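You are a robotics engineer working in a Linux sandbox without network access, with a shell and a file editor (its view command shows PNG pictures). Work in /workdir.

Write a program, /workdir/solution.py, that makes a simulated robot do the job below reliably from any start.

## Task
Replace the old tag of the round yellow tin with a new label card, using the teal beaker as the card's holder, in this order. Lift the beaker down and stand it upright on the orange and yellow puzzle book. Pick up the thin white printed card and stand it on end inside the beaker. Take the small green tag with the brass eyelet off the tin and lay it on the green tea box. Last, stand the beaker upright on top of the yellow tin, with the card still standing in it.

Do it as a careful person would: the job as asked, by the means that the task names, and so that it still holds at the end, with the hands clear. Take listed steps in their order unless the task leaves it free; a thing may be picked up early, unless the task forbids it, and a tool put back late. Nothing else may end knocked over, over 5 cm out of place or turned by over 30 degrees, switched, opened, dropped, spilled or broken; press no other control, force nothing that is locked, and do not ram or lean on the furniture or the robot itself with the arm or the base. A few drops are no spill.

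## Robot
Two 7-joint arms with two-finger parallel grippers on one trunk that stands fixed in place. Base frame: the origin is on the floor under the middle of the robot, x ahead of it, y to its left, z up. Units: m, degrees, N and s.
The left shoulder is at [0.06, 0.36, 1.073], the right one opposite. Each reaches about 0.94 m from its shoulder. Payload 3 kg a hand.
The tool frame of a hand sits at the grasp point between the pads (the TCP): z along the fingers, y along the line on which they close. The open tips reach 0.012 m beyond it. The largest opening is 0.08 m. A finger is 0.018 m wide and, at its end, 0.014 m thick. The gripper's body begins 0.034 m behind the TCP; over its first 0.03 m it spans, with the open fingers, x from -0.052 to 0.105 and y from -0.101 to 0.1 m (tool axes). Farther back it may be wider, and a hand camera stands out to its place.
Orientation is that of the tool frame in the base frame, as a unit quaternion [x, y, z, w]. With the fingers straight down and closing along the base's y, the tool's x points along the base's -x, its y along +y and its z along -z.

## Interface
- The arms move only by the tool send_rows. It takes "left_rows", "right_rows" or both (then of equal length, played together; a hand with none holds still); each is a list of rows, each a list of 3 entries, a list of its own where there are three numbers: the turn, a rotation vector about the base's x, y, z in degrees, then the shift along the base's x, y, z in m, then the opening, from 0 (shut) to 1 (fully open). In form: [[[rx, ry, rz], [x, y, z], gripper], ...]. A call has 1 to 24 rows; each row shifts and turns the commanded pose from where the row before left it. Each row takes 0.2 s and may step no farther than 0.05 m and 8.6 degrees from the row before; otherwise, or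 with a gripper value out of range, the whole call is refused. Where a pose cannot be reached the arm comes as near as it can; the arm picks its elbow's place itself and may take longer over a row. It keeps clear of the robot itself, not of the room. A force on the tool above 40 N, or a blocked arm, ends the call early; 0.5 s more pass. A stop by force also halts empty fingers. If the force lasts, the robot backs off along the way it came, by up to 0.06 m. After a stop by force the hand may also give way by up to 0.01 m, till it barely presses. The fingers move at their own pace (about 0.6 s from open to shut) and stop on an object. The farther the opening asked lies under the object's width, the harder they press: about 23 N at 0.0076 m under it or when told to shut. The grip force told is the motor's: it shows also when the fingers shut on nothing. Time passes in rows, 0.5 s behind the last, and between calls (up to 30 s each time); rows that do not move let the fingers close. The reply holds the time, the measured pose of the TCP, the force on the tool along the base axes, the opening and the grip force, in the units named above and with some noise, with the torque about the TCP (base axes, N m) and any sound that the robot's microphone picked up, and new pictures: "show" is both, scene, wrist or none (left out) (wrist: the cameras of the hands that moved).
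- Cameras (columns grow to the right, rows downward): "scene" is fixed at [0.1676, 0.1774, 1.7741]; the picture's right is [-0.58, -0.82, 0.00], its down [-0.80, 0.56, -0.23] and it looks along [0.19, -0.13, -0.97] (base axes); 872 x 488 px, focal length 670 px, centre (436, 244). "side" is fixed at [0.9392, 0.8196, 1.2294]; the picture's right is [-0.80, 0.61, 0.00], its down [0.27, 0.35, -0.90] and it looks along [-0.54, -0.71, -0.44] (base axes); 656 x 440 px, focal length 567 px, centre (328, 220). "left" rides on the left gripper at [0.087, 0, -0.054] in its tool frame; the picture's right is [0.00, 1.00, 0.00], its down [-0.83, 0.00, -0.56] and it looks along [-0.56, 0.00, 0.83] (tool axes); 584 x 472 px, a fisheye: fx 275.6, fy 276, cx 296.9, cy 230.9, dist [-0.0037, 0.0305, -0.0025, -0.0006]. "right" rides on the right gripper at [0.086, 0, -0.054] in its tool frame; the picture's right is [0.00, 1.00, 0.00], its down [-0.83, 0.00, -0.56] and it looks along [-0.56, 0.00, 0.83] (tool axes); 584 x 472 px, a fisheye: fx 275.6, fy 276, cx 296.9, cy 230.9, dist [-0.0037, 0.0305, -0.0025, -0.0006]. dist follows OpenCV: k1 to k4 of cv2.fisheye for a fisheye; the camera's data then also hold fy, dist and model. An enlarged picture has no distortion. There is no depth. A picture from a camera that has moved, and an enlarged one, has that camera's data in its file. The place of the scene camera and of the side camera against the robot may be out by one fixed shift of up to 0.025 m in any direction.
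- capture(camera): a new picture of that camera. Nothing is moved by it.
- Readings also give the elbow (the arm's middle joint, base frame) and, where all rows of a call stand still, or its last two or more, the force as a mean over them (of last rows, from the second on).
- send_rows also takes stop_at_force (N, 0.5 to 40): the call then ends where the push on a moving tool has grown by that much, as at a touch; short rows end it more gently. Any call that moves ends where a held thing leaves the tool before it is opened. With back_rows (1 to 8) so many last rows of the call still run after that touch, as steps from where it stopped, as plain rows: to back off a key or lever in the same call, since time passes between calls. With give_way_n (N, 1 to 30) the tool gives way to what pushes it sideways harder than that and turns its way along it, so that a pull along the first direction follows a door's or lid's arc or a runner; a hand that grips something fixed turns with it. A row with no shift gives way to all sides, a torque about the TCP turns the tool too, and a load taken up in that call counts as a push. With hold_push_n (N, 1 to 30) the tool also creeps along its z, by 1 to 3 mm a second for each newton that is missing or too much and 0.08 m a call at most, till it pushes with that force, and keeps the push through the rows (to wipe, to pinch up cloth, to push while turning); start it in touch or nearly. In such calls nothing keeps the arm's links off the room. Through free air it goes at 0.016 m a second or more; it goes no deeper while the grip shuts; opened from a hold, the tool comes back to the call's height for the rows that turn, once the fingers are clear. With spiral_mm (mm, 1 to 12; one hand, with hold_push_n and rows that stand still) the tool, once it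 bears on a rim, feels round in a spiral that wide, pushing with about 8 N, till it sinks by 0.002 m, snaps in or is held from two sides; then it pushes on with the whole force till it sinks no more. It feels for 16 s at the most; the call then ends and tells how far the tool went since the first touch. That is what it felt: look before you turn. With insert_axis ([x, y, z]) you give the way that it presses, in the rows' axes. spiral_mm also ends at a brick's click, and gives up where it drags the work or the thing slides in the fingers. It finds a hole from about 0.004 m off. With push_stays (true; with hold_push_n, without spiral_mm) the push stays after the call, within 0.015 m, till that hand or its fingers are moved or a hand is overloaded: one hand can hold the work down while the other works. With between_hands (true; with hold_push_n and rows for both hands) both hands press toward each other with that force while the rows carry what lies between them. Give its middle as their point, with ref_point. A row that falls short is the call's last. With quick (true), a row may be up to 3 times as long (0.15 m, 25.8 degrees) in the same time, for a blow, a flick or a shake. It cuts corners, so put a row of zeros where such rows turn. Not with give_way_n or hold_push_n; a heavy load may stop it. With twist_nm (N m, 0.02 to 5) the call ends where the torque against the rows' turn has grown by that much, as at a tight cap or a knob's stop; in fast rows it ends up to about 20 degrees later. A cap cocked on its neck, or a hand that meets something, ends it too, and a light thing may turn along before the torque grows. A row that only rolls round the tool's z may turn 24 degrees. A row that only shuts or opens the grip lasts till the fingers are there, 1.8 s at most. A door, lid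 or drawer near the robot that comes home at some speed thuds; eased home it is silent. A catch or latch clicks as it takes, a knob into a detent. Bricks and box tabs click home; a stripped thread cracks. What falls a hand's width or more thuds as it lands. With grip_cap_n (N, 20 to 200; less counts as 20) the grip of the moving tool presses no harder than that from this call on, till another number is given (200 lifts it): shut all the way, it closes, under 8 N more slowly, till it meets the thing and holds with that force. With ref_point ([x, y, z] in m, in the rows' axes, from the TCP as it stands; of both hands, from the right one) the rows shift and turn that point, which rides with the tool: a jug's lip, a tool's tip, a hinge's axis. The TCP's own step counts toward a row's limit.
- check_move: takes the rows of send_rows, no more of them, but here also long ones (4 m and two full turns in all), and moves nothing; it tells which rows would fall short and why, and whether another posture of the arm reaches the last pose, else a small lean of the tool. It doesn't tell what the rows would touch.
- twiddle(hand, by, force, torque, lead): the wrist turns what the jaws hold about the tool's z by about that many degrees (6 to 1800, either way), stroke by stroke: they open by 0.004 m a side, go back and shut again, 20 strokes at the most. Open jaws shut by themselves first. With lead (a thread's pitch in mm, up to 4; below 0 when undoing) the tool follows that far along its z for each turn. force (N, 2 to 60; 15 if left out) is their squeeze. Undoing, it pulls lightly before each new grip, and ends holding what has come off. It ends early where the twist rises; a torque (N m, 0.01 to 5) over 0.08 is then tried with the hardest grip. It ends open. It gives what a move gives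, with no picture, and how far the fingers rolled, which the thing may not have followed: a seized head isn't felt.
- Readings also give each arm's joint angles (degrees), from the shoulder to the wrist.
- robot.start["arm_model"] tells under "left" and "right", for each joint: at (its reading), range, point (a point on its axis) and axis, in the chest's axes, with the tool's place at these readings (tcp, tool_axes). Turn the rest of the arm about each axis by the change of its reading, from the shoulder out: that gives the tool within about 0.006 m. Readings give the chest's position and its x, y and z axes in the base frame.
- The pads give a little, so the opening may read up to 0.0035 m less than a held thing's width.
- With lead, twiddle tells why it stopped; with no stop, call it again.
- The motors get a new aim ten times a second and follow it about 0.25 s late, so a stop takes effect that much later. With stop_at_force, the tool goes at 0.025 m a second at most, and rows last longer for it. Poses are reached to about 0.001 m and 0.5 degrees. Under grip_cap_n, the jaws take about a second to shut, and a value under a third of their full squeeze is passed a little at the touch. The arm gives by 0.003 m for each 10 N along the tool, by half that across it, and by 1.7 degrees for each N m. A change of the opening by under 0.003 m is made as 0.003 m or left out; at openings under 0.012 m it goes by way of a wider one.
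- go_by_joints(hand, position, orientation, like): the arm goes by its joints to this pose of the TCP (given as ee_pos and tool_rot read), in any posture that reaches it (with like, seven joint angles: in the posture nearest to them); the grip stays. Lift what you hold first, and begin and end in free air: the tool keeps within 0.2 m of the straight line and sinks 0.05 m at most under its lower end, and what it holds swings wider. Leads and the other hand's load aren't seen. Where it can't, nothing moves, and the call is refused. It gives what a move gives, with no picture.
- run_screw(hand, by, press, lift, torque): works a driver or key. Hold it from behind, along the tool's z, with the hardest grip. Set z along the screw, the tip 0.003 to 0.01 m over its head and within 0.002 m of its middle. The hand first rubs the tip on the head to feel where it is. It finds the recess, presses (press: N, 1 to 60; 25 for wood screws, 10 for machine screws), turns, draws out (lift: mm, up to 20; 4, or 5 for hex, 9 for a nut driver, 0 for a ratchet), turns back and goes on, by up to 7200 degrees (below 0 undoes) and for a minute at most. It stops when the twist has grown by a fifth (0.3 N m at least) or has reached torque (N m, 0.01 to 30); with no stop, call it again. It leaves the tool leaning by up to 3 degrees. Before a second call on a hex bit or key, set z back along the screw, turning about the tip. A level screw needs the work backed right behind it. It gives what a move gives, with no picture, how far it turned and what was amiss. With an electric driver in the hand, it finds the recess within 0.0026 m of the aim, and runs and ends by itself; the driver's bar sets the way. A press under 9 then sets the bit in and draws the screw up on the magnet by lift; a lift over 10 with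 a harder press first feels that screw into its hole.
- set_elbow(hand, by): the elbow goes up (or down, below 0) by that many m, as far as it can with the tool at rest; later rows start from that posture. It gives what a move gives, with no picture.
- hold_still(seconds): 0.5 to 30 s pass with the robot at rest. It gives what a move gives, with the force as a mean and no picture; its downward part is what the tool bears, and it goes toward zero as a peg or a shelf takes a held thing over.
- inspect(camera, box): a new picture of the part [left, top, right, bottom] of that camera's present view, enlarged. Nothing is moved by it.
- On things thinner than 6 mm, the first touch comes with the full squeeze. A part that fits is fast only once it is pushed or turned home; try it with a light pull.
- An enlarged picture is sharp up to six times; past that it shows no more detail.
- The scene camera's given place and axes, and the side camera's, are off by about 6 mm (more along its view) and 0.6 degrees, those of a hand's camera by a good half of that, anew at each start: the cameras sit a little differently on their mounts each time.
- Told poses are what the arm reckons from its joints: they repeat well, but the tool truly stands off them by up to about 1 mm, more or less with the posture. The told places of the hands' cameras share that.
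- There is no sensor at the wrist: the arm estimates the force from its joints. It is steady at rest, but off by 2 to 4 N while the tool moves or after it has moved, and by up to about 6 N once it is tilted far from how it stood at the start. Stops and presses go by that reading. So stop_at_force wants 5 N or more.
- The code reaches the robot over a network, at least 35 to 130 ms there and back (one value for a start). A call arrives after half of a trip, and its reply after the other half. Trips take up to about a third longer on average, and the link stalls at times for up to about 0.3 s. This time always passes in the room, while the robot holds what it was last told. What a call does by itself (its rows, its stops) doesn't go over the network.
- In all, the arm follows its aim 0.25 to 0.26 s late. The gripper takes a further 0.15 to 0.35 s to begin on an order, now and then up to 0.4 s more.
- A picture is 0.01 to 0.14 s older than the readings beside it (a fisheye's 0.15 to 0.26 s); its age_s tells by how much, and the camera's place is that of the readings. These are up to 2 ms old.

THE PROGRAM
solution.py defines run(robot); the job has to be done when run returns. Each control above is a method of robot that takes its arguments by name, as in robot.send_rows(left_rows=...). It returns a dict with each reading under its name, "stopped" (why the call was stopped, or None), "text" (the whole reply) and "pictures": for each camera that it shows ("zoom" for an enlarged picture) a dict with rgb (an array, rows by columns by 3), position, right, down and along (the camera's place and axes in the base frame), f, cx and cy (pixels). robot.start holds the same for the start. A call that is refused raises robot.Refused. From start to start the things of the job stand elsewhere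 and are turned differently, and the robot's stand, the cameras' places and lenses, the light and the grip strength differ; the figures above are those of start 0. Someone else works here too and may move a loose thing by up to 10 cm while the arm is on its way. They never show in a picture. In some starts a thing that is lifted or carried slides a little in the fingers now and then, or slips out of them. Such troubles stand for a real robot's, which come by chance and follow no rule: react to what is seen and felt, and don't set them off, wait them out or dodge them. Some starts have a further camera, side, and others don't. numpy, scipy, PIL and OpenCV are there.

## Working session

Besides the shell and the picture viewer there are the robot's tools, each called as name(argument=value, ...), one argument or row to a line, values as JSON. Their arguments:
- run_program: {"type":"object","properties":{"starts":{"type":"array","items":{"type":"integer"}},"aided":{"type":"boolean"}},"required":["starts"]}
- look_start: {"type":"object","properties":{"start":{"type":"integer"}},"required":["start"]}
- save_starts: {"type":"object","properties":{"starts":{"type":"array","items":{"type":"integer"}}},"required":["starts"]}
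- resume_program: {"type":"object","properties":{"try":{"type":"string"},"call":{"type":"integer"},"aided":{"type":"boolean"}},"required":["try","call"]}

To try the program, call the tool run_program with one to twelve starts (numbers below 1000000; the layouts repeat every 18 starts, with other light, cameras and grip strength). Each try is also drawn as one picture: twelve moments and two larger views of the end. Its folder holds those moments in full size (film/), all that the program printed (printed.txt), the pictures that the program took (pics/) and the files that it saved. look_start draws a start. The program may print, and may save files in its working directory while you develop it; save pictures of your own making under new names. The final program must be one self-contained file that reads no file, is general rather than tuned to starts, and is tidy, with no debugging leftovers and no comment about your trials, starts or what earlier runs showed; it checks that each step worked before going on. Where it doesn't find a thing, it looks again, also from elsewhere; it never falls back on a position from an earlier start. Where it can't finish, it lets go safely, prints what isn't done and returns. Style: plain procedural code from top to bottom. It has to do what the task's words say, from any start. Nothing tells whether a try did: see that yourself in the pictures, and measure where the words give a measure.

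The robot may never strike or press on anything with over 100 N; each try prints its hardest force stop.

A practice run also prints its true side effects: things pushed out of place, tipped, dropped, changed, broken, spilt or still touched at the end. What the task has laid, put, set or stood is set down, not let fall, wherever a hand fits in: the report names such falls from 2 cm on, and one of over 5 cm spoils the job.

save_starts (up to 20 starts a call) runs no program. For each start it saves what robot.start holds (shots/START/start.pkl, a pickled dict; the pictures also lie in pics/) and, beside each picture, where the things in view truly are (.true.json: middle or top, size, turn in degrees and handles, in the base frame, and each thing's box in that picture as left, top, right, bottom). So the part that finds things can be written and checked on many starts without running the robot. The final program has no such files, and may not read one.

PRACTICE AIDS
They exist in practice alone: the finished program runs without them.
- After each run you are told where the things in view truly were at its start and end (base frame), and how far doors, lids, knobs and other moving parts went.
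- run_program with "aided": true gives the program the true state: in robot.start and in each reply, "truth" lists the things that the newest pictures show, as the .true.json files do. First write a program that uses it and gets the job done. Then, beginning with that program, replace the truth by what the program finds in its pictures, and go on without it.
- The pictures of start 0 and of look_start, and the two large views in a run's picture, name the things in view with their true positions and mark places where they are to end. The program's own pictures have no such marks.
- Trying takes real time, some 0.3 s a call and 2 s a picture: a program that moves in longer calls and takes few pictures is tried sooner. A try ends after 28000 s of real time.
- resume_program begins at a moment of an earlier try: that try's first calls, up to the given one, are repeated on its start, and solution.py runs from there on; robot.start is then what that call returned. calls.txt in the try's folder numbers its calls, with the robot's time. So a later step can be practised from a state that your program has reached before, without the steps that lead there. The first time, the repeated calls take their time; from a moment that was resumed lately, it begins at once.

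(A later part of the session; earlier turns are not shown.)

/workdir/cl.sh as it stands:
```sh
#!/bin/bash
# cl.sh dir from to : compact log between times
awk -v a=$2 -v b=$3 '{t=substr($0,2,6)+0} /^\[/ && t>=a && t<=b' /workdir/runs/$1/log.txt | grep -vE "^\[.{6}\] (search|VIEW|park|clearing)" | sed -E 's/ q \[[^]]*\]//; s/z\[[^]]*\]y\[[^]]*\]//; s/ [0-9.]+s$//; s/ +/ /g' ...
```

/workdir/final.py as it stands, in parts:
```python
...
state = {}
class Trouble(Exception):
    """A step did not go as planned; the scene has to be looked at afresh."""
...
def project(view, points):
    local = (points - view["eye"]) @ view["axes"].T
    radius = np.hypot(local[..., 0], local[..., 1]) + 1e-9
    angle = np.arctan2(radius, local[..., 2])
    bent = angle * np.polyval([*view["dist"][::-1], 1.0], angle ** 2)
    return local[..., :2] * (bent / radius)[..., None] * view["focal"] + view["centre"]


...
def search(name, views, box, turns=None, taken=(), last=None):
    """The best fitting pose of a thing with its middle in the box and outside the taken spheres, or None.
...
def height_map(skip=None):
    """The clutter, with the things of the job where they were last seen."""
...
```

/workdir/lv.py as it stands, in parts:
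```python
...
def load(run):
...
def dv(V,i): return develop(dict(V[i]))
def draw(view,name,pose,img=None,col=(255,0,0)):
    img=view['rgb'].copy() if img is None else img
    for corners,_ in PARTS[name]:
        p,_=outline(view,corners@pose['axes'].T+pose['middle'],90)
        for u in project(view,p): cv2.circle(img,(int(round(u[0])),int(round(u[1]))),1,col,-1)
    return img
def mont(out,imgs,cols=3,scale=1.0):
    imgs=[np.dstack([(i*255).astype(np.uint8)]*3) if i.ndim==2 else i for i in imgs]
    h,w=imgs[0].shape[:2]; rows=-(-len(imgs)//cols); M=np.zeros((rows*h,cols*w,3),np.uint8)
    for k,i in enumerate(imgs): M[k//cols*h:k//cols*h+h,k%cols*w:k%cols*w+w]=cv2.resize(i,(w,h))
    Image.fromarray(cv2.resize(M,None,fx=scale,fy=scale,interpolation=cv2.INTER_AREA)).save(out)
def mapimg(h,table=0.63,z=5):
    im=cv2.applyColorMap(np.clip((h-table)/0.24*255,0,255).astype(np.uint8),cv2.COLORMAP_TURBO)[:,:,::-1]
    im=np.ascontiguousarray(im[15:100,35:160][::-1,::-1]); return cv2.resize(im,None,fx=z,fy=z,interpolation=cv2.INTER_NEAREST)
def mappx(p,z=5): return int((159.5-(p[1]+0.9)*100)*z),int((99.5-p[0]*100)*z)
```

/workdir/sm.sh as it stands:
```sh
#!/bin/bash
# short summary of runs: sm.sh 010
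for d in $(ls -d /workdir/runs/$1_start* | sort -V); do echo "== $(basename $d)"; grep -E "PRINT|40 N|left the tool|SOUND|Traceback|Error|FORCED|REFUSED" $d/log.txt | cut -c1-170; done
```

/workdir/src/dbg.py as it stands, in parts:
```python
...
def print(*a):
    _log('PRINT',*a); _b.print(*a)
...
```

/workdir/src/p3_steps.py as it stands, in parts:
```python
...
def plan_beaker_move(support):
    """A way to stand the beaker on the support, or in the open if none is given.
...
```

```bash
cd /workdir; ./sm.sh 052 | head -80; ./cl.sh 052_start12 215 330 260 | head -70
```

```text
== 052_start6
[ 223.7] FORCED drop {'what': ('beaker', 2, 35, 0.15), 'share': 0.34908949386187915, 'way': 206.3024644509939} at [ 0.477 -0.189  0.792]
[ 223.7] PRINT Trouble: forced slip
== 052_start7
[ 222.7] FORCED drop {'what': ('beaker', 2, 35, 0.15), 'share': 0.6609224826679089, 'way': 287.28160475756096} at [ 0.475 -0.294  0.79 ]
[ 222.7] PRINT Trouble: forced slip
== 052_start8
[ 226.1] SOUND heard: thud
[ 227.9] FORCED drop {'what': ('beaker', 2, 35, 0.25), 'share': 0.7525375970498442, 'way': 175.0762476722784} at [ 0.58  -0.239  0.81 ]
[ 227.9] PRINT Trouble: forced slip
== 052_start9
[  72.4] SOUND heard: thud
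[  74.1] FORCED drop {'what': ('beaker', 1, 45, 0.3), 'share': 0.5239097142200341, 'way': 322.8148340247698} at [0.491 0.146 0.808]
[  74.1] PRINT Trouble: forced slip
[ 286.5] PRINT Trouble: the beaker is not where it was
[ 307.3] PRINT Trouble: no hand can get at the beaker
[ 353.1] PRINT Trouble: no hand can get at the beaker
[ 404.3] PRINT Trouble: no hand can get at the beaker
[ 452.5] PRINT Trouble: no hand can get at the beaker
[ 499.2] PRINT Trouble: no hand can get at the beaker
[ 547.5] PRINT Trouble: no hand can get at the beaker
[ 598.9] PRINT Trouble: no hand can get at the beaker
[ 647.4] PRINT Trouble: no hand can get at the beaker
[ 647.4] PRINT Not done: stand the beaker on the tin
== 052_start10
[  72.3] SOUND heard: thud
[  74.3] FORCED drop {'what': ('beaker', 1, 35, 0.15), 'share': 0.7115512786214203, 'way': 238.61430187369461} at [0.454 0.196 0.855]
[  74.3] PRINT Trouble: forced slip
[ 233.2] PRINT Trouble: the beaker had to be put in the open first
== 052_start11
[ 217.8] FORCED drop {'what': ('beaker', 2, 35, 0.15), 'share': 0.4822895473759109, 'way': 86.47698361094542} at [ 0.475 -0.247  0.79 ]
[ 217.8] PRINT Trouble: forced slip
== 052_start12
[ 179.2] STOP call 80 stopped in row 10 (left hand): the held thing left the tool; the commanded pose is now the measured one
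[ 181.8] PRINT Trouble: the tag is no longer in the fingers
[ 272.6] STOP call 124 stopped in row 2 (left hand): the held thing left the tool; the commanded pose is now the measured one
[ 273.5] PRINT Trouble: the beaker is no longer in the fingers
[ 298.2] PRINT Trouble: no hand can get at the beaker
[ 330.8] PRINT Trouble: no hand can get at the beaker
[ 364.7] PRINT Trouble: no hand can get at the beaker
[ 396.4] PRINT Trouble: no hand can get at the beaker
[ 428.3] PRINT Trouble: no hand can get at the beaker
[ 463.0] PRINT Trouble: no hand can get at the beaker
[ 494.8] PRINT Trouble: no hand can get at the beaker
[ 528.7] PRINT Trouble: no hand can get at the beaker
[ 528.7] PRINT Not done: stand the beaker on the tin
== 052_start13
[  69.9] SOUND heard: thud
[  71.6] FORCED drop {'what': ('beaker', 1, 35, 0.15), 'share': 0.5233049267714691, 'way': 225.24290386967465} at [0.432 0.277 0.855]
[  71.6] PRINT Trouble: forced slip
[ 246.2] STOP call 105 stopped in row 11 (left hand): the held thing left the tool; the commanded pose is now the measured one
[ 246.2] SOUND heard: thud
[ 249.0] PRINT Trouble: the tag is no longer in the fingers
== 052_start14
[  71.1] FORCED drop {'what': ('beaker', 1, 45, 0.3), 'share': 0.482174679572105, 'way': 194.99300931215672} at [0.389 0.105 0.792]
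[  71.1] PRINT Trouble: forced slip
[ 177.0] PRINT Trouble: the right hand cannot reach [ 0.369 -0.324  0.718]
== 052_start15
[ 218.3] FORCED drop {'what': ('beaker', 2, 35, 0.15), 'share': 0.5900385035733443, 'way': 85.44044609368481} at [ 0.476 -0.246  0.792]
[ 218.3] PRINT Trouble: forced slip
== 052_start16
[ 218.1] SOUND heard: thud
[ 219.8] FORCED drop {'what': ('beaker', 2, 35, 0.25), 'share': 0.371526881548524, 'way': 288.8299452095436} at [ 0.58  -0.242  0.812]
[ 219.8] PRINT Trouble: forced slip
== 052_start17
[ 217.5] FORCED drop {'what': ('beaker', 2, 0, 0.2), 'share': 0.5397631411212861, 'way': 257.03534068442633} at [ 0.494 -0.228  0.752]
[ 217.5] PRINT Trouble: forced slip
[ 281.7] STOP call 122 stopped in row 2 (left hand): the held thing left the tool; the commanded pose is now the measured one
[ 283.1] PRINT Trouble: the beaker is no longer in the fingers
[ 223.7] set_grip left 0.032 -> 0.0316 
[ 227.8] move left [0.4864 0.3457 0.8509] -> False at [0.4864 0.3459 0.8513] F [0.2, 1.4, 0.2] o 0.0316
[ 227.8] travel left [0.4864 0.3457 0.8509] -> None at [0.4864 0.3459 0.8513] F [0.2, 1.4, 0.2] o 0.0316
[ 229.0] locate tea box . -> True [0.4794 0.3451 0.666 ] yaw 90.0 lean 0.0 s 0.90 TRUE err [-0.6 0.1 -1. ]
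[ 229.0] locate tag . -> True [0.4877 0.3453 0.7052] yaw -0.2 lean 0.0 s 1.00 TRUE err [-0.3 0.3 -1.5]
[ 230.5] move left [0.4877 0.3453 0.7552] -> False at [0.4879 0.3453 0.7556] F [0.1, 0.6, 1.0] o 0.0316
[ 231.7] locate tea box . -> True [0.4795 0.3452 0.6663] yaw 90.0 lean 0.0 s 0.91 TRUE err [-0.5 0.2 -0.7]
[ 231.7] locate tag . -> True [0.4876 0.3454 0.7055] yaw -0.5 lean 0.0 s 0.89 TRUE err [-0.4 0.4 -1.2]
[ 232.8] move left [0.4876 0.3454 0.7347] -> False at [0.4881 0.345 0.735 ] F [-0.3, 1.3, 1.1] o 0.0316
[ 235.0] move left [0.4876 0.3454 0.7207] {'step': 0.002, 'feel': 6} -> False at [0.4875 0.3455 0.721 ] F [0.6, 2.1, 1.8] o 0.0316
[ 236.2] set_grip left 0 -> 0.0127 
[ 236.2] take_hold left tag -> None 
[ 237.2] move left [0.4874 0.3455 0.7534] -> False at [0.487 0.3449 0.7516] F [0.7, 0.9, 1.0] o 0.0127
[ 238.1] travel left [0.4994 0.3446 0.7734] -> None at [0.5 0.3447 0.7737] F [1.9, -0.5, 0.5] o 0.0127
[ 239.3] locate tea box . -> True [0.4801 0.3451 0.6662] yaw 90.1 lean 0.0 s 1.00 TRUE err [ 0.1 0.1 -0.8]
[ 241.0] move left [0.48 0.3452 0.7373] {'step': 0.012} -> False at [0.4799 0.3456 0.7377] F [0.1, 0.6, 1.3] o 0.0127
[ 245.4] move left [0.48 0.3452 0.7233] {'step': 0.0008, 'feel': 6} -> False at [0.4803 0.3455 0.723 ] F [0.5, 0.4, 1.2] o 0.0127
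[ 245.4] set_down left [0.48 0.3452 0.7233] -> True 
[ 246.7] set_grip left 0.03 -> 0.0297 
[ 246.7] let_go 0.03 -> None 
[ 247.9] move left [0.4802 0.3454 0.823 ] -> False at [0.4796 0.3458 0.822 ] F [-0.8, 1.4, 0.8] o 0.0297
[ 252.5] first_reachable . beaker 25 -> plan left cost 0.17 (0, 20) 0 
[ 254.3] set_grip left 0.08 -> 0.0798 
[ 262.1] travel left [ 0.3739 -0.3262 0.8741] -> None at [ 0.3729 -0.3258 0.8745] F [-0.1, 2.0, 2.5] o 0.0798
[ 263.3] locate beaker . 0.6870662999029125 -> True [ 0.3751 -0.3265 0.6871] yaw 0.2 lean 0.0 s 0.74 TRUE err [ 1.1 -0.5 -0.9]
[ 264.9] move left [ 0.3751 -0.3265 0.7691] -> False at [ 0.3745 -0.3266 0.7695] F [1.4, 2.1, 0.1] o 0.0798
[ 266.1] locate beaker . 0.6870662999029125 -> True [ 0.3752 -0.3262 0.6871] yaw 0.3 lean 0.0 s 0.79 TRUE err [ 1.2 -0.2 -0.9]
[ 267.1] move left [ 0.3752 -0.3262 0.7691] -> False at [ 0.3753 -0.3262 0.7689] F [1.0, 1.7, 1.1] o 0.0798
[ 270.1] move left [ 0.3752 -0.3262 0.7241] {'step': 0.004, 'feel': 8} -> False at [ 0.3754 -0.3265 0.7245] F [0.6, 0.4, 0.1] o 0.0798
[ 271.8] set_grip left 0 -> 0.0685 
[ 271.8] take_hold left beaker -> None 
[ 272.6] move left [ 0.3755 -0.3264 0.7495] -> False at [ 0.3752 -0.3254 0.7501] F [-0.6, 0.8, 0.0] o 0.0672
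[ 272.6] STOP call 124 stopped in row 2 (left hand): the held thing left the tool; the commanded pose is now the measured one
[ 273.5] PRINT Trouble: the beaker is no longer in the fingers
[ 274.9] set_grip left 0.0155 -> 0.0153 
[ 298.2] survey 2 -> None table 0.6290 book [ 0.3719 -0.3249 0.6335] yaw -82.2 lean 0.1 s 0.81 | tin [0.7436 0.1507 0.654 ] yaw -0.6 lean 0.0 s 0.96 | tea box [0.479 0.3451 0.6665] yaw 89.8 lean 0.0 s 0.75 | beaker [ 0.4572 -0.3217 0.6852] yaw 1.1 lean 18.0 s 
[ 298.2] PRINT Trouble: no hand can get at the beaker
```

View /workdir/runs/052_start12/film.png

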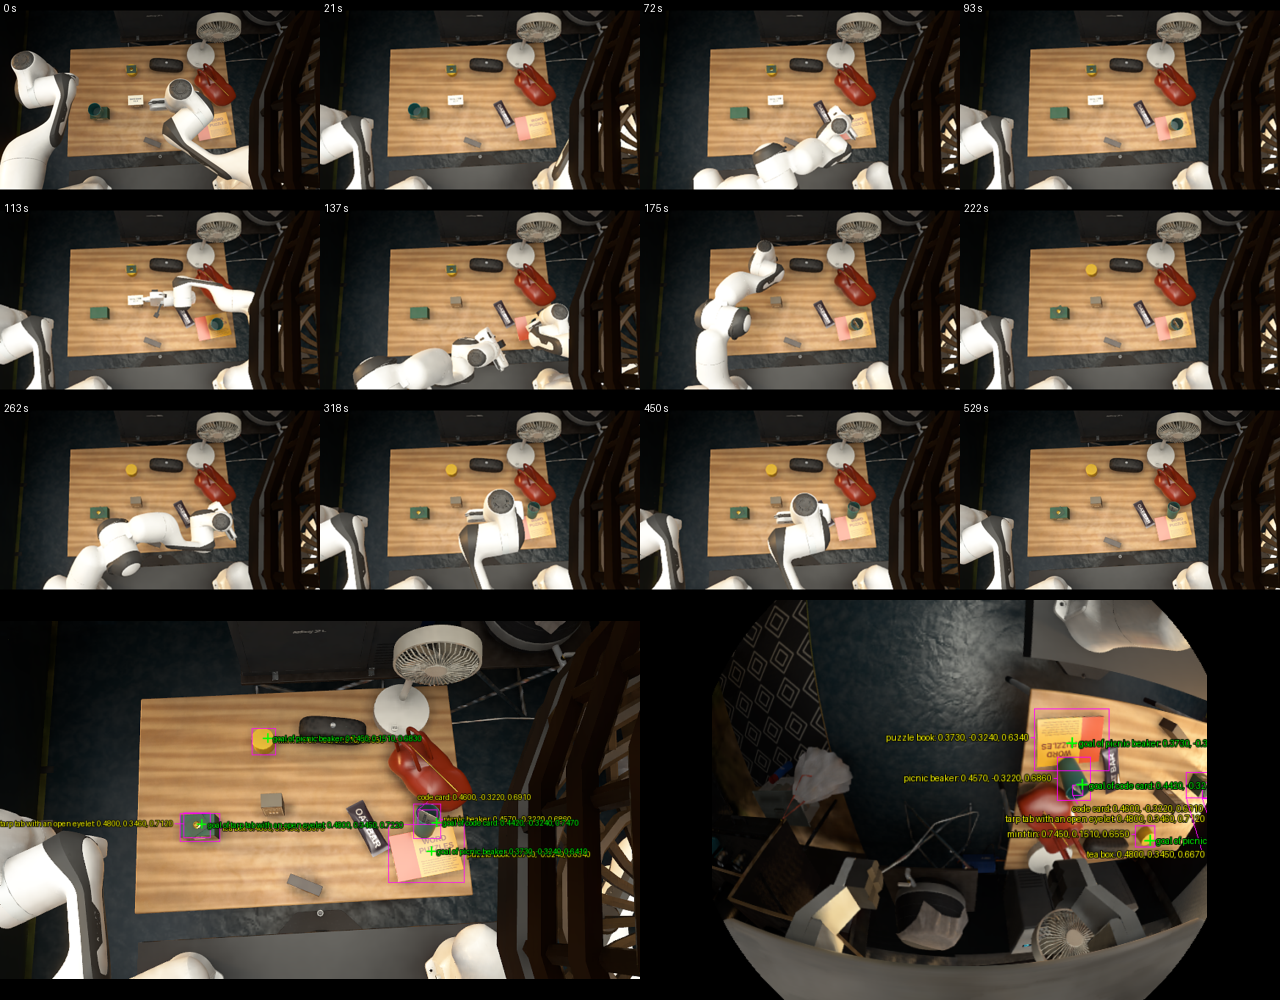

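```bash
cd /workdir && ./cl.sh 052_start12 273 335 420 | head -40; cat lv.py; ls -t t*.py | head -5; cat t54.py; ls runs/052_start12 runs/052_start12/film
```

```text
[ 273.5] PRINT Trouble: the beaker is no longer in the fingers
[ 274.9] set_grip left 0.0155 -> 0.0153 
[ 298.2] survey 2 -> None table 0.6290 book [ 0.3719 -0.3249 0.6335] yaw -82.2 lean 0.1 s 0.81 | tin [0.7436 0.1507 0.654 ] yaw -0.6 lean 0.0 s 0.96 | tea box [0.479 0.3451 0.6665] yaw 89.8 lean 0.0 s 0.75 | beaker [ 0.4572 -0.3217 0.6852] yaw 1.1 lean 18.0 s 0.95 | tag [0.4807 0.3473 0.7057] yaw -0.2 lean 0.0 s 0.87
[ 298.2] PRINT Trouble: no hand can get at the beaker
[ 330.8] survey 3 -> None table 0.6290 book [ 0.3718 -0.3249 0.6335] yaw -82.3 lean 0.1 s 0.81 | tin [0.7436 0.1507 0.654 ] yaw -1.5 lean 0.0 s 0.97 | tea box [0.479 0.345 0.6665] yaw 89.9 lean 0.0 s 0.71 | beaker [ 0.4569 -0.3213 0.6852] yaw -0.3 lean 17.9 s 0.97 | tag [0.4786 0.3464 0.7057] yaw 0.1 lean 0.0 s 0.83
[ 330.8] PRINT Trouble: no hand can get at the beaker
import pickle,numpy as np,cv2,sys
from PIL import Image
exec(open('/workdir/src/p0_head.py').read()); exec(open('/workdir/src/p1_see.py').read()); exec(open('/workdir/src/p2_move.py').read())
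def load(run):
    V=pickle.load(open(f'/workdir/runs/{run}/views.pkl','rb'))
    for v in V:
        if 'rgb' in v and 'told axes' not in v: v['told axes']=v['axes']
    c=V[[i for i,v in enumerate(V) if 'survey' in v][0]]['survey']; state['cameras']=c['cameras']; state['table']=c['table']
    if isinstance(c['cameras']['left'],tuple):
        import os
        f=f'/workdir/runs/{run}/cal.pkl'
        if not os.path.exists(f): state['cameras']={}; calibrate([dict(v) for v in V[:6]]); pickle.dump((state['cameras'],state['table']),open(f,'wb'))
        state['cameras'],state['table']=pickle.load(open(f,'rb'))
    return V
def dv(V,i): return develop(dict(V[i]))
def draw(view,name,pose,img=None,col=(255,0,0)):
    img=view['rgb'].copy() if img is None else img
    for corners,_ in PARTS[name]:
        p,_=outline(view,corners@pose['axes'].T+pose['middle'],90)
        for u in project(view,p): cv2.circle(img,(int(round(u[0])),int(round(u[1]))),1,col,-1)
    return img
def mont(out,imgs,cols=3,scale=1.0):
    imgs=[np.dstack([(i*255).astype(np.uint8)]*3) if i.ndim==2 else i for i in imgs]
    h,w=imgs[0].shape[:2]; rows=-(-len(imgs)//cols); M=np.zeros((rows*h,cols*w,3),np.uint8)
    for k,i in enumerate(imgs): M[k//cols*h:k//cols*h+h,k%cols*w:k%cols*w+w]=cv2.resize(i,(w,h))
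    Image.fromarray(cv2.resize(M,None,fx=scale,fy=scale,interpolation=cv2.INTER_AREA)).save(out)
def mapimg(h,table=0.63,z=5):
    im=cv2.applyColorMap(np.clip((h-table)/0.24*255,0,255).astype(np.uint8),cv2.COLORMAP_TURBO)[:,:,::-1]
    im=np.ascontiguousarray(im[15:100,35:160][::-1,::-1]); return cv2.resize(im,None,fx=z,fy=z,interpolation=cv2.INTER_NEAREST)
def mappx(p,z=5): return int((159.5-(p[1]+0.9)*100)*z),int((99.5-p[0]*100)*z)
t54.py
t53.py
t52.py
t51.py
t50.py
from lv import *
import lv,sys
exec(open('/workdir/src/p3_steps.py').read(), lv.__dict__)
from lv import *
run=sys.argv[1]; V=load(run); out=run
idx=[i for i,v in enumerate(V) if 'survey' in v]
for i in (idx[0],idx[-1]):
    state['places']={}; state['clutter']=np.full(MAP_SIZE,state['table'])
    six=[dict(x) for x in V[i-6:i]]; lv.survey_views=lambda r: six
    survey(0); p=state['places'].get('beaker'); q=V[i]['survey']['places'].get('beaker')
    out+=f" | z {p['middle'][2]:.3f} lean {lean(p['axes'][:,2]):.1f} s {p['score']:.2f}"
print(out)
runs/052_start12:
calls.txt
film
film.png
log.txt
pics
printed.txt
solution.py
views.pkl

runs/052_start12/film:
00_0s.png
01_21s.png
02_72s.png
03_93s.png
04_113s.png
05_137s.png
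06_175s.png
07_222s.png
08_262s.png
09_318s.png
10_450s.png
11_529s.png
```

```bash
cd /workdir && cat > t55.py <<'EOF'
from lv import *
import lv,sys
exec(open('/workdir/src/p3_steps.py').read(), lv.__dict__)
from lv import *
run=sys.argv[1]; k=int(sys.argv[2]); V=load(run)
idx=[i for i,v in enumerate(V) if 'survey' in v]
i=idx[k]; S=V[i]['survey']; state.update(S); state['done']={'book','card','tag'}
b=state['places']['beaker']; print(b, V[i-1]['truth'].get('beaker'))
views=[dv(V,j) for j in range(i-6,i)]
crops=[]
for v in views:
    im=draw(v,'beaker',b); u=project(v,b['middle']).astype(int)
    im=np.pad(im,((100,100),(100,100),(0,0)))
    u=np.clip(u,0,[583,471]); crops.append(cv2.resize(im[u[1]+30:u[1]+170,u[0]+30:u[0]+170],None,fx=3,fy=3,interpolation=cv2.INTER_CUBIC))
m=mapimg(height_map('beaker'),z=5); cv2.circle(m,mappx(b['middle']),17,(255,255,255),1)
m0=mapimg(V[idx[0]]['survey']['clutter'],z=5)
mont('v/a.png',crops+[m[:420,205:625],m0[:420,205:625]],cols=4,scale=0.8)
def fr(options,what,limit=25):
    for p in sorted(options,key=lambda p:p['cost'])[:8]: print(p['hand'],p.get('grip'),p.get('swing'),round(p['cost'],2))
    raise Trouble('x')
lv.first_reachable=fr
try: lv.plan_beaker_move('tin')
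except Exception as e: print(e)
EOF
python t55.py 052_start12 2
```

```text
{'axes': array([[ 0.9509535 , -0.02740009,  0.30811796],
       [ 0.01840673,  0.99931653,  0.03205728],
       [-0.30878574, -0.02481354,  0.9508079 ]]), 'middle': array([ 0.45715598, -0.32165022,  0.68515779]), 'score': np.float32(0.94842577)} {'name': 'picnic beaker', 'centre': [0.457, -0.322, 0.686], 'size': [0.07, 0.068, 0.1], 'yaw': -124.0, 'tilt': 18, 'foot_top_z': [0.623, 0.749]}
left (30, 30) 0 131.56
right (-30, 30) 0 136.41
right (-60, 30) 0 146.49
left (30, 20) 0 161.62
left (0, 30) 0 165.86
right (-30, 20) 0 173.14
right (-60, 20) 0 202.42
left (60, 30) 0 219.47
x
```

View /workdir/v/a.png

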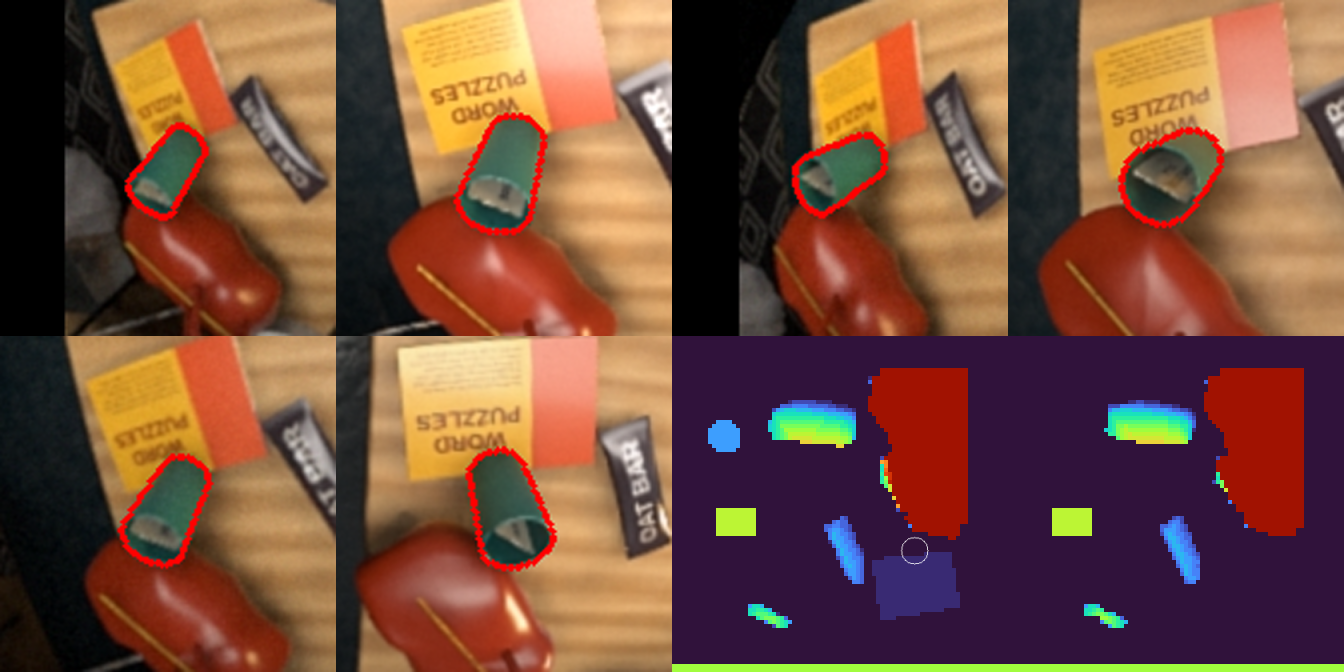

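```bash
cd /workdir && ./cl.sh 052_start9 60 310 200 | grep -vE "^\[.{6}\] (check)" | head -150
```

```text
[ 60.8] locate beaker . None -> True [0.5284 0.3953 0.7563] yaw -0.0 lean 0.0 s 0.70 TRUE err [-1.6 0.3 1.3]
[ 61.8] move left [0.5284 0.3953 0.8343] -> False at [0.5277 0.3952 0.834 ] F [-0.1, -2.1, -0.4] o 0.08
[ 64.7] move left [0.5284 0.3953 0.7893] {'step': 0.004, 'feel': 8} -> False at [0.5293 0.3946 0.7896] F [0.0, -0.6, 0.4] o 0.08
[ 66.4] set_grip left 0 -> 0.0686 
[ 66.4] take_hold left beaker -> None 
[ 67.2] move left [0.5293 0.3946 0.8113] -> False at [0.53 0.3947 0.811 ] F [-0.7, -0.6, -1.3] o 0.0686
[ 70.4] move left [0.4978 0.1961 0.8085] -> False at [0.4972 0.1958 0.8089] F [0.9, -0.6, -0.4] o 0.0686
[ 72.4] move left [0.4978 0.1961 0.8085] -> False at [0.4984 0.196 0.8082] F [0.0, -1.6, -1.3] o 0.0686
[ 72.4] SOUND heard: thud
[ 74.1] FORCED drop {'what': ('beaker', 1, 45, 0.3), 'share': 0.5239097142200341, 'way': 322.8148340247698} at [0.491 0.146 0.808]
[ 74.1] PRINT Trouble: forced slip
[ 74.9] set_grip left 0.08 -> 0.0787 
[ 99.4] survey 1 -> None table 0.6285 book [ 0.4232 -0.2744 0.633 ] yaw -82.0 lean 0.0 s 0.94 | tin [0.795 0.2012 0.6535] yaw 0.7 lean 0.0 s 0.64 | tea box [0.5297 0.396 0.666 ] yaw 90.1 lean 0.0 s 0.
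[ 99.4] first_reachable . beaker 25 -> plan left cost 3.08 (0, 20) 0 
[ 119.0] set_grip left 0.08 -> 0.0787 
[ 122.6] travel left [0.5179 0.1638 0.8607] -> None at [0.5176 0.1643 0.8606] F [-0.8, -1.0, 0.6] o 0.0787
[ 123.8] locate beaker . None -> True [0.5152 0.1639 0.6799] yaw 1.3 lean 1.5 s 0.84 TRUE err [ 0.2 0.9 -0.1]
[ 125.1] move left [0.517 0.1629 0.7579] -> False at [0.517 0.1627 0.758 ] F [0.0, 0.0, -0.2] o 0.0787
[ 126.3] locate beaker . None -> True [0.5142 0.1642 0.6813] yaw 1.0 lean 0.5 s 0.92 TRUE err [-0.8 1.2 1.3]
[ 127.2] move left [0.5146 0.1636 0.7593] -> False at [0.5155 0.1635 0.7597] F [-0.3, 0.1, -1.1] o 0.0787
[ 130.2] move left [0.5144 0.1639 0.7143] {'step': 0.004, 'feel': 8} -> False at [0.5143 0.164 0.7141] F [0.2, -1.9, 0.7] o 0.0787
[ 131.9] set_grip left 0 -> 0.0674 
[ 131.9] take_hold left beaker -> None 
[ 133.5] move left [0.5136 0.1638 0.8669] -> False at [0.5139 0.1642 0.868 ] F [0.4, -1.1, -0.8] o 0.0674
[ 137.8] travel left [ 0.4225 -0.274 0.7693] -> None at [ 0.4224 -0.2744 0.7687] F [-0.8, -0.6, -0.8] o 0.0674
[ 139.0] locate book . -> True [ 0.4233 -0.2745 0.6348] yaw -82.0 lean 0.0 s 0.92 TRUE err [ 0.3 -0.5 0.8]
[ 140.7] move left [ 0.4226 -0.2741 0.7601] {'step': 0.012} -> False at [ 0.4227 -0.2742 0.7605] F [-0.1, -0.4, -0.3] o 0.0674
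[ 140.7] STOP call 51 stopped in row 13 (left hand): touch l
[ 143.8] move left [ 0.4226 -0.2741 0.7111] {'step': 0.002, 'feel': 6} -> True at [ 0.4229 -0.2746 0.7414] F [-0.3, 0.0, 0.0] o 0.0674
[ 143.8] STOP call 52 stopped in row 4 (left hand): touch li
[ 145.2] move left [ 0.4226 -0.2741 0.7111] {'step': 0.002, 'feel': 6} -> True at [ 0.4229 -0.2748 0.7414] F [-0.6, -0.1, 0.7] o 0.0674
[ 145.2] set_down left [ 0.4226 -0.2741 0.7211] -> True 
[ 146.3] set_grip left 0.08 -> 0.08 
[ 146.3] let_go 0.08 -> None 
[ 147.8] move left [ 0.4229 -0.2748 0.8814] -> False at [ 0.4225 -0.2743 0.8815] F [0.1, -0.9, -0.3] o 0.08
[ 149.0] locate beaker . None -> False [ 0.4346 -0.3002 0.6907] yaw -1.6 lean 0.0 s 0.58 TRUE err [-0.4 2.8 2.7]
[ 149.0] locate book . 0.6348003471579232 -> True [ 0.4235 -0.2743 0.6348] yaw -82.2 lean 0.0 s 0.81 TRUE err [ 0.5 -0.3 0.8]
[ 153.9] first_reachable . card -> plan right cost 2.02 z [-0.22 0.97 -0. ] y [0. 0. 1.] 
[ 155.5] set_grip right 0.02 -> 0.0195 
[ 163.7] travel right [0.6096 0.1794 0.9095] -> None at [0.6102 0.1793 0.9081] F [2.3, -0.7, 2.5] o 0.0195
[ 164.8] locate card . -> True [0.588 0.1581 0.7599] yaw 102.8 lean 0.0 s 1.00 TRUE err [-0. 0.1 -0.1]
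[ 168.5] move right [0.605 0.0835 0.9299] -> False at [0.6051 0.0837 0.9294] F [1.4, -1.4, 1.7] o 0.0195
[ 169.9] move right [0.605 0.0835 0.7999] -> False at [0.6048 0.084 0.7996] F [1.7, 0.7, 2.9] o 0.0195
[ 172.2] move right [0.6038 0.0883 0.7611] -> False at [0.6041 0.088 0.7616] F [2.1, 0.7, 2.4] o 0.0195
[ 173.5] move right [0.5982 0.1126 0.7611] {'step': 0.008} -> False at [0.5982 0.1126 0.7612] F [1.7, -1.2, 3.3] o 0.0195
[ 174.7] set_grip right 0 -> 0.0006 
[ 175.5] move right [0.5982 0.1126 0.7631] -> False at [0.5984 0.1127 0.7629] F [1.6, -0.5, 2.3] o 0.0006
[ 176.8] move right [0.6022 0.0951 0.7631] {'step': 0.006} -> False at [0.6022 0.0953 0.7638] F [3.9, 2.2, 3.2] o 0.0006
[ 177.6] move right [0.6022 0.0951 0.7611] -> False at [0.6023 0.0955 0.761 ] F [3.7, 2.0, 3.0] o 0.0006
[ 178.8] set_grip right 0.02 -> 0.0195 
[ 180.0] move right [0.5982 0.1126 0.7611] {'step': 0.008} -> False at [0.5982 0.1127 0.7606] F [3.5, 0.6, 2.0] o 0.0195
[ 181.1] set_grip right 0 -> 0.0006 
[ 181.1] take_hold right card -> None 
[ 182.3] move right [0.598 0.1128 0.7806] {'step': 0.01} -> False at [0.5987 0.1125 0.7807] F [1.1, 1.5, 1.5] o 0.0006
[ 183.5] move right [0.5987 0.1125 0.8706] -> False at [0.5981 0.1125 0.8709] F [1.6, -0.3, 1.5] o 0.0006
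[ 187.3] travel right [0.5919 0.1404 0.8906] -> None at [0.5912 0.141 0.8911] F [-0.1, -1.5, 1.0] o 0.0006
[ 191.7] travel right [ 0.4346 -0.3002 0.8408] -> None at [ 0.434 -0.2997 0.8403] F [0.3, -0.3, 0.1] o 0.0006
[ 192.8] locate beaker . 0.6883228101148126 -> True [ 0.4346 -0.303 0.6883] yaw -1.6 lean 0.0 s 0.63 TRUE err [-0.4 0. 0.3]
[ 198.0] travel left [ 0.3204 -0.0583 0.9083] -> None at [ 0.319 -0.0581 0.9077] F [-0.5, 1.1, -1.3] o 0.08
[ 199.2] card_in_fingers . [ 0.4341 -0.2998 0.8402] -> [-0.0016 0. 0.0284] yaw 0.0 lean 1.2 s 1.17 
[ 200.6] move right [ 0.4336 -0.3034 0.8193] -> False at [ 0.4344 -0.3036 0.8195] F [-0.1, -0.5, 0.9] o 0.0006
[ 204.6] move right [ 0.4336 -0.3034 0.7363] {'step': 0.005, 'feel': 5} -> False at [ 0.4339 -0.3038 0.7359] F [2.2, 0.0, 3.1] o 0.0006
[ 205.7] set_grip right 0.008 -> 0.0074 
[ 205.7] let_go 0.008 -> None 
[ 207.3] move right [ 0.4338 -0.3038 0.776 ] {'step': 0.01} -> False at [ 0.4339 -0.3041 0.7761] F [1.5, -1.3, 2.3] o 0.0074
[ 208.5] move right [ 0.4339 -0.3041 0.8761] -> False at [ 0.4335 -0.3038 0.8763] F [0.5, -1.3, 1.0] o 0.0074
[ 209.6] locate beaker . 0.6883228101148126 -> True [ 0.4345 -0.3028 0.6883] yaw 2.2 lean 0.0 s 0.68 TRUE err [-0.5 0.2 0.3]
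[ 209.6] card_top_edge . [ 0.4345 -0.3028 0.6883] yaw 2.2 lean 0.0 s 0.68 -> [ 0.435 -0.3037 0.7413] yaw 24.0 s 3.78 
[ 217.7] first_reachable . tag -> plan left cost 0.62 z [ 0. 0. -1.] y [-0.05 1. 0. ] 
[ 219.5] set_grip left 0.032 -> 0.0315 
[ 224.5] travel left [0.7945 0.2017 0.8267] -> None at [0.7928 0.2019 0.8266] F [-1.5, -0.7, 0.3] o 0.0315
[ 225.7] locate tag . -> True [0.7937 0.2012 0.6837] yaw 90.1 lean 0.0 s 1.00 TRUE err [-1.3 0.2 2. ]
[ 227.3] move left [0.7937 0.2012 0.7337] -> False at [0.7945 0.2008 0.7338] F [-0.5, -0.8, 0.9] o 0.0315
[ 228.4] locate tag . -> True [0.7939 0.2011 0.683 ] yaw 90.0 lean 0.0 s 0.99 TRUE err [-1.1 0.1 1.3]
[ 229.5] move left [0.7939 0.2011 0.7122] -> False at [0.7943 0.2012 0.7118] F [-0.3, -1.8, 0.3] o 0.0315
[ 231.5] move left [0.7939 0.2011 0.6982] {'step': 0.002, 'feel': 6} -> False at [0.7928 0.2012 0.6986] F [-1.3, -0.3, 0.7] o 0.0315
[ 232.6] set_grip left 0 -> 0.0125 
[ 232.6] take_hold left tag -> None 
[ 233.6] move left [0.7928 0.2011 0.7201] -> False at [0.7932 0.2012 0.7198] F [-1.2, -0.1, 0.5] o 0.0125
[ 236.8] travel left [0.5486 0.3976 0.7723] -> None at [0.5479 0.3982 0.7722] F [0.2, 0.3, -0.9] o 0.0123
[ 237.9] locate tea box . -> True [0.5299 0.3955 0.6667] yaw 90.0 lean 0.0 s 1.00 TRUE err [-0.1 0.5 -0.3]
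[ 239.6] move left [0.5288 0.3955 0.737 ] {'step': 0.012} -> False at [0.5287 0.3945 0.7373] F [-0.6, -1.4, -1.6] o 0.0123
[ 243.7] move left [0.5288 0.3955 0.723 ] {'step': 0.0008, 'feel': 6} -> False at [0.5294 0.3966 0.7235] F [-0.4, -0.8, -0.2] o 0.0123
[ 243.7] set_down left [0.5288 0.3955 0.723 ] -> True 
[ 244.9] set_grip left 0.03 -> 0.0302 
[ 244.9] let_go 0.03 -> None 
[ 246.2] move left [0.5287 0.3964 0.823 ] -> False at [0.5286 0.3968 0.8235] F [0.3, -2.0, 0.7] o 0.0302
[ 251.0] first_reachable . beaker 25 -> plan left cost 0.62 (0, 20) 0 
[ 253.0] set_grip left 0.08 -> 0.08 
[ 260.6] travel left [ 0.4346 -0.3028 0.8753] -> None at [ 0.4335 -0.3026 0.8744] F [-1.6, 1.5, 1.0] o 0.08
[ 261.8] locate beaker . 0.6883228101148126 -> True [ 0.4356 -0.3027 0.6883] yaw 0.8 lean 0.0 s 0.63 TRUE err [0.6 0.3 0.3]
[ 263.2] move left [ 0.4356 -0.3027 0.7703] -> False at [ 0.4351 -0.3038 0.7707] F [-0.9, -0.3, 1.9] o 0.08
[ 264.3] locate beaker . 0.6883228101148126 -> True [ 0.4354 -0.3017 0.6883] yaw -3.8 lean 0.0 s 0.72 TRUE err [0.4 1.3 0.3]
[ 265.3] move left [ 0.4353 -0.3018 0.7703] -> False at [ 0.4353 -0.3015 0.7705] F [-0.4, -0.7, 1.2] o 0.08
[ 268.2] move left [ 0.4354 -0.3017 0.7253] {'step': 0.004, 'feel': 8} -> False at [ 0.4347 -0.3017 0.7238] F [-0.8, -1.2, 0.7] o 0.08
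[ 269.9] set_grip left 0 -> 0.0667 
[ 269.9] take_hold left beaker -> None 
[ 270.7] move left [ 0.4347 -0.3017 0.7488] -> False at [ 0.4346 -0.3015 0.7491] F [-1.6, -0.2, -1.0] o 0.0683
[ 276.1] travel left [0.7946 0.2007 0.814 ] -> None at [0.7955 0.1996 0.8139] F [-1.9, -0.5, -1.0] o 0.0674
[ 277.2] locate tin . -> True [0.7951 0.2013 0.6563] yaw -0.4 lean 0.0 s 1.00 TRUE err [0.1 0.3 1.3]
[ 278.2] move left [0.7947 0.2008 0.8058] {'step': 0.012} -> False at [0.7946 0.2008 0.8066] F [0.1, -1.1, 0.1] o 0.0674
[ 278.2] STOP call 128 stopped in row 14 (left hand): touch l
[ 281.5] move left [0.7947 0.2008 0.7568] {'step': 0.002, 'feel': 6} -> True at [0.7956 0.2011 0.7851] F [-0.4, -1.6, 1.4] o 0.0674
[ 281.5] STOP call 129 stopped in row 4 (left hand): touch li
[ 282.8] move left [0.7947 0.2008 0.7568] {'step': 0.002, 'feel': 6} -> True at [0.7948 0.2009 0.7851] F [-0.6, -1.4, 1.5] o 0.0674
[ 282.8] set_down left [0.7947 0.2008 0.7668] -> True 
[ 283.9] set_grip left 0.08 -> 0.08 
[ 283.9] let_go 0.08 -> None 
[ 285.3] move left [0.7947 0.2009 0.9249] -> False at [0.7944 0.2014 0.9238] F [-0.5, -0.1, 0.1] o 0.08
[ 286.5] PRINT Trouble: the beaker is not where it was
[ 287.4] set_grip left 0.08 -> 0.08 
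[ 307.3] survey 2 -> None table 0.6285 book [ 0.4233 -0.2743 0.633 ] yaw -81.9 lean 0.0 s 0.91 | tin [0.7949 0.2018 0.6535] yaw 0.9 lean 0.0 s 0.98 | tea box [0.5293 0.3963 0.666 ] yaw 90.0 lean 0.0 s
[ 307.3] PRINT Trouble: no hand can get at the beaker
```

```bash
cd /workdir && cat > t56.py <<'EOF'
import pickle,glob,numpy as np,re,os
rows=[]
for d in sorted(glob.glob('runs/0[2-5]*_start*')):
    f=d+'/log.txt'
    if not os.path.exists(f): continue
    L=open(f).read().split('\n'); held=None
    for i,l in enumerate(L):
        m=re.search(r'take_hold (\w+) (\w+)',l)
        if m: held=m.group(2); t0=l[:8]
        m=re.search(r'set_down (\w+) \[([^\]]*)\].*-> (\w+)',l)
        if m and held=='beaker':
            p=np.array(m.group(2).split(),float)
            prev=[x for x in L[i-4:i] if ' move ' in x]
            if not prev: continue
            a=re.search(r' at \[([^\]]*)\].* o ([0-9.]+)',prev[-1]); at=np.array(a.group(1).split(),float)
            if at[2]-p[2]>0.004:
                nxt=[x for x in L[i:i+14] if 'locate beaker' in x or 'PRINT' in x]
                print(d[5:],l[:8],'goal',p[:2],'dz %.1f'%((at[2]-p[2])*1000),'o',a.group(2),'|',re.sub(r' +',' ',nxt[0][9:130]) if nxt else '')
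            rows.append(at[2]-p[2])
print(len(rows))
EOF
python t56.py
```

```text
022_start9 [ 145.6] goal [0.7318 0.3612] dz 5.4 o 0.0598 | PRINT Trouble: the beaker had to be laid in the open first
022_start9 [ 405.4] goal [0.7956 0.2013] dz 22.8 o 0.067 | locate beaker . None -> True [0.802 0.1982 0.7311] yaw 1.7 lean 0.0 s 0.95 TRUE err [-1. 1.2 1.1] 0.0s
027_start6 [ 457.2] goal [0.7458 0.201 ] dz 4.9 o 0.0691 | locate beaker . 0.7265244232430753 -> True [0.7466 0.2014 0.7265] yaw 2.1 lean 0.0 s 0.74 TRUE err [-1.4 1.4 -3.5] 0.0s
033_start3 [  87.0] goal [ 0.3727 -0.3243] dz 14.0 o 0.0677 | locate beaker . 0.6880476088880035 -> True [ 0.3705 -0.3253 0.688 ] yaw -62.0 lean 0.2 s 0.80 TRUE err [0.5 1.7 0. ] 0.
033_start4 [ 363.4] goal [0.6967 0.1737] dz 6.5 o 0.0691 | locate beaker . 0.741726179334891 -> True [0.7019 0.1751 0.7417] yaw -0.4 lean 0.0 s 0.71 TRUE err [ 4.9 1.1 -7.3] 0.0s
034_start9 [  83.0] goal [ 0.4237 -0.2743] dz 13.0 o 0.0677 | locate beaker . 0.6887617173871886 -> True [ 0.4274 -0.2737 0.6888] yaw -0.5 lean 0.0 s 0.60 TRUE err [0.4 1.3 0.8] 0.1
038_start9 [  81.7] goal [ 0.4238 -0.2742] dz 13.6 o 0.0685 | locate beaker . 0.6891339570172903 -> True [ 0.4269 -0.2723 0.6891] yaw -0.8 lean 0.0 s 0.61 TRUE err [0.9 1.7 1.1] 0.0
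042_start100 [  79.5] goal [ 0.3733 -0.3247] dz 16.9 o 0.0686 | locate beaker . None -> True [ 0.3733 -0.3241 0.6883] yaw -60.3 lean 0.1 s 0.67 0.1s
042_start122 [ 294.1] goal [0.6818 0.361 ] dz 4.7 o 0.0605 | PRINT Trouble: the beaker had to be put in the open first
051_start5 [  77.1] goal [ 0.4223 -0.2752] dz 28.7 o 0.0673 | locate beaker . None -> True [ 0.4296 -0.2705 0.6883] yaw -0.8 lean 0.0 s 0.63 TRUE err [-0.4 0.5 0.3] 0.1s
052_start9 [ 145.2] goal [ 0.4226 -0.2741] dz 20.3 o 0.0674 | locate beaker . None -> False [ 0.4346 -0.3002 0.6907] yaw -1.6 lean 0.0 s 0.58 TRUE err [-0.4 2.8 2.7] 0.1s
052_start9 [ 282.8] goal [0.7947 0.2008] dz 18.3 o 0.0674 | PRINT Trouble: the beaker is not where it was
214
```

```bash
cd /workdir && cat > t57.py <<'EOF'
from lv import *
import sys
V=load(sys.argv[1]); ims=[]
for t in map(float,sys.argv[2:]):
    i=min((i for i,v in enumerate(V) if 't' in v),key=lambda i:abs(V[i]['t']-t)); v=V[i]
    b=v['truth'].get('beaker'); print(i,v['t'],v['tcp'],b, 'in tool',np.round((np.array(b['centre'])-v['tcp'])@v['tool'],4))
    ims.append(v['rgb'])
mont('v/a.png',ims,cols=2,scale=1.0)
EOF
python t57.py 052_start9 126.3 139.0 264.3 277.2
```

```text
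17 126.3 [0.5169 0.1626 0.7583] {'name': 'picnic beaker', 'centre': [0.515, 0.163, 0.68], 'size': [0.07, 0.068, 0.1], 'yaw': -102.0, 'tilt': 0, 'foot_top_z': [0.63, 0.73]} in tool [ 0.0267 -0.0005  0.0736]
18 139.0 [ 0.4222 -0.2744  0.7688] {'name': 'picnic beaker', 'centre': [0.428, -0.287, 0.721], 'size': [0.07, 0.068, 0.1], 'yaw': -139.0, 'tilt': 14, 'foot_top_z': [0.661, 0.78]} in tool [ 0.0031 -0.0012  0.0497]
30 264.3 [ 0.4354 -0.3035  0.7707] {'name': 'picnic beaker', 'centre': [0.435, -0.303, 0.688], 'size': [0.07, 0.068, 0.1], 'yaw': -138.0, 'tilt': 0, 'foot_top_z': [0.638, 0.738]} in tool [0.0289 0.0004 0.0775]
31 277.2 [0.7955 0.1998 0.8137] {'name': 'picnic beaker', 'centre': [0.805, 0.198, 0.763], 'size': [0.07, 0.068, 0.1], 'yaw': -90.0, 'tilt': 11, 'foot_top_z': [0.706, 0.82]} in tool [0.0078 0.0002 0.051 ]
```

View /workdir/v/a.png

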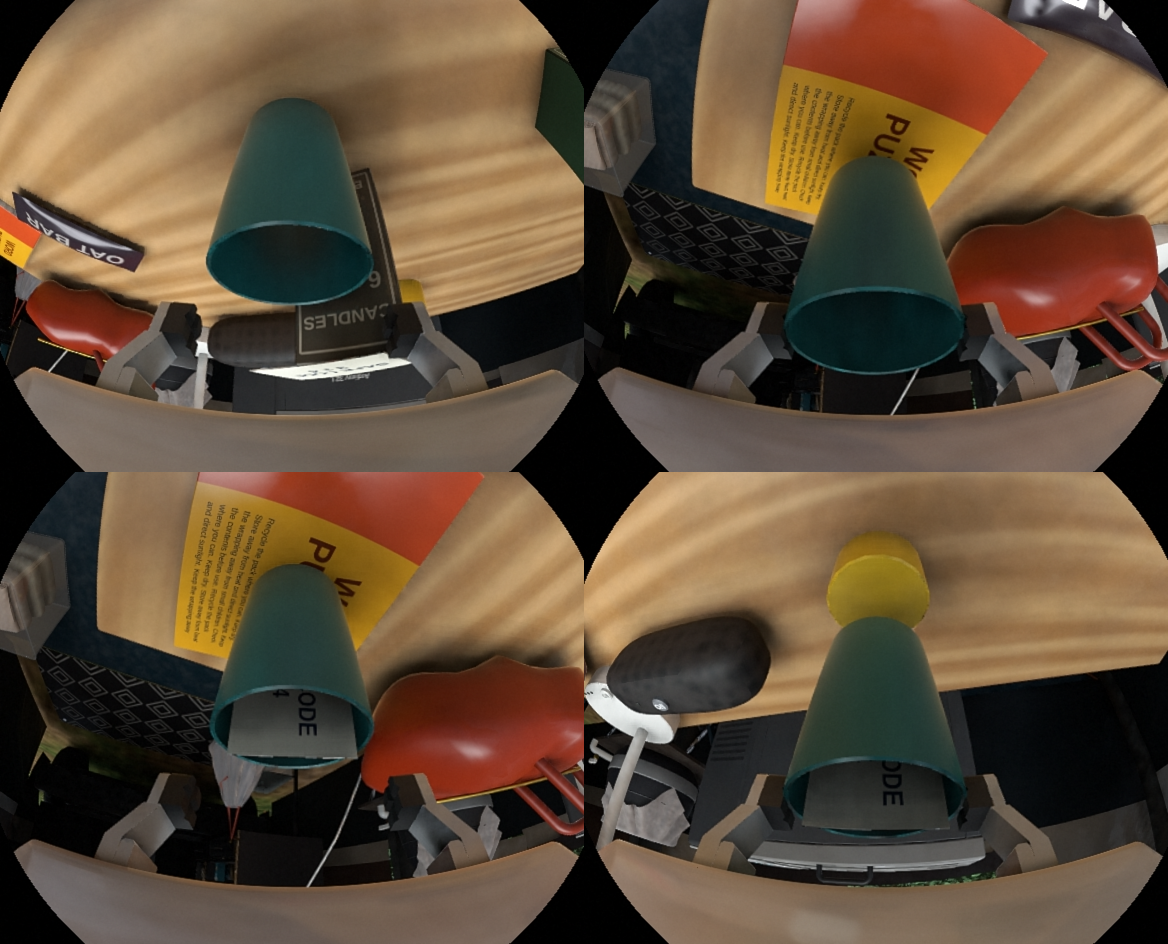

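```bash
cd /workdir && cat > t58.py <<'EOF'
# gather views with a held beaker
import pickle,glob,numpy as np,re,os
out=[]
for d in sorted(glob.glob('runs/0[2-5]*_start*')):
    f=d+'/log.txt'
    if not os.path.exists(f) or not os.path.exists(d+'/views.pkl') or int(d[5:8])<22: continue
    L=open(f).read().split('\n'); held=None; want=[]; last=None; lastview=None
    for i,l in enumerate(L):
        m=re.search(r'take_hold (\w+) (\w+)',l)
        if m: held=m.group(2); grasp=[x for x in L[i-6:i] if ' move ' in x][-1]; before=lastview
        if 'let_go' in l or 'PRINT' in l: held=None
        m=re.search(r'VIEW (\d+)',l)
        if m:
            lastview=int(m.group(1))
            if held=='beaker': want.append((lastview,before,np.array(re.search(r' at \[([^\]]*)\]',grasp).group(1).split(),float)))
    if not want: continue
    V=pickle.load(open(d+'/views.pkl','rb'))
    c=[v for v in V if 'survey' in v][0]['survey']
    if isinstance(c['cameras']['left'],tuple): continue
    for k,b,g in want:
        if 'told axes' not in V[k]: continue
        out.append({'run':d[5:],'view':V[k],'cameras':c['cameras'],'table':c['table'],'before':{q:V[b][q] for q in('tcp','tool','truth')},'grasp':g})
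pickle.dump(out,open('dev/held.pkl','wb')); print(len(out),sum('beaker' in o['view']['truth'] for o in out))
EOF
python t58.py; df -h /workdir | tail -1
```

```text
147 124
/dev/vda        252G  6.4G   75G   8% /
```

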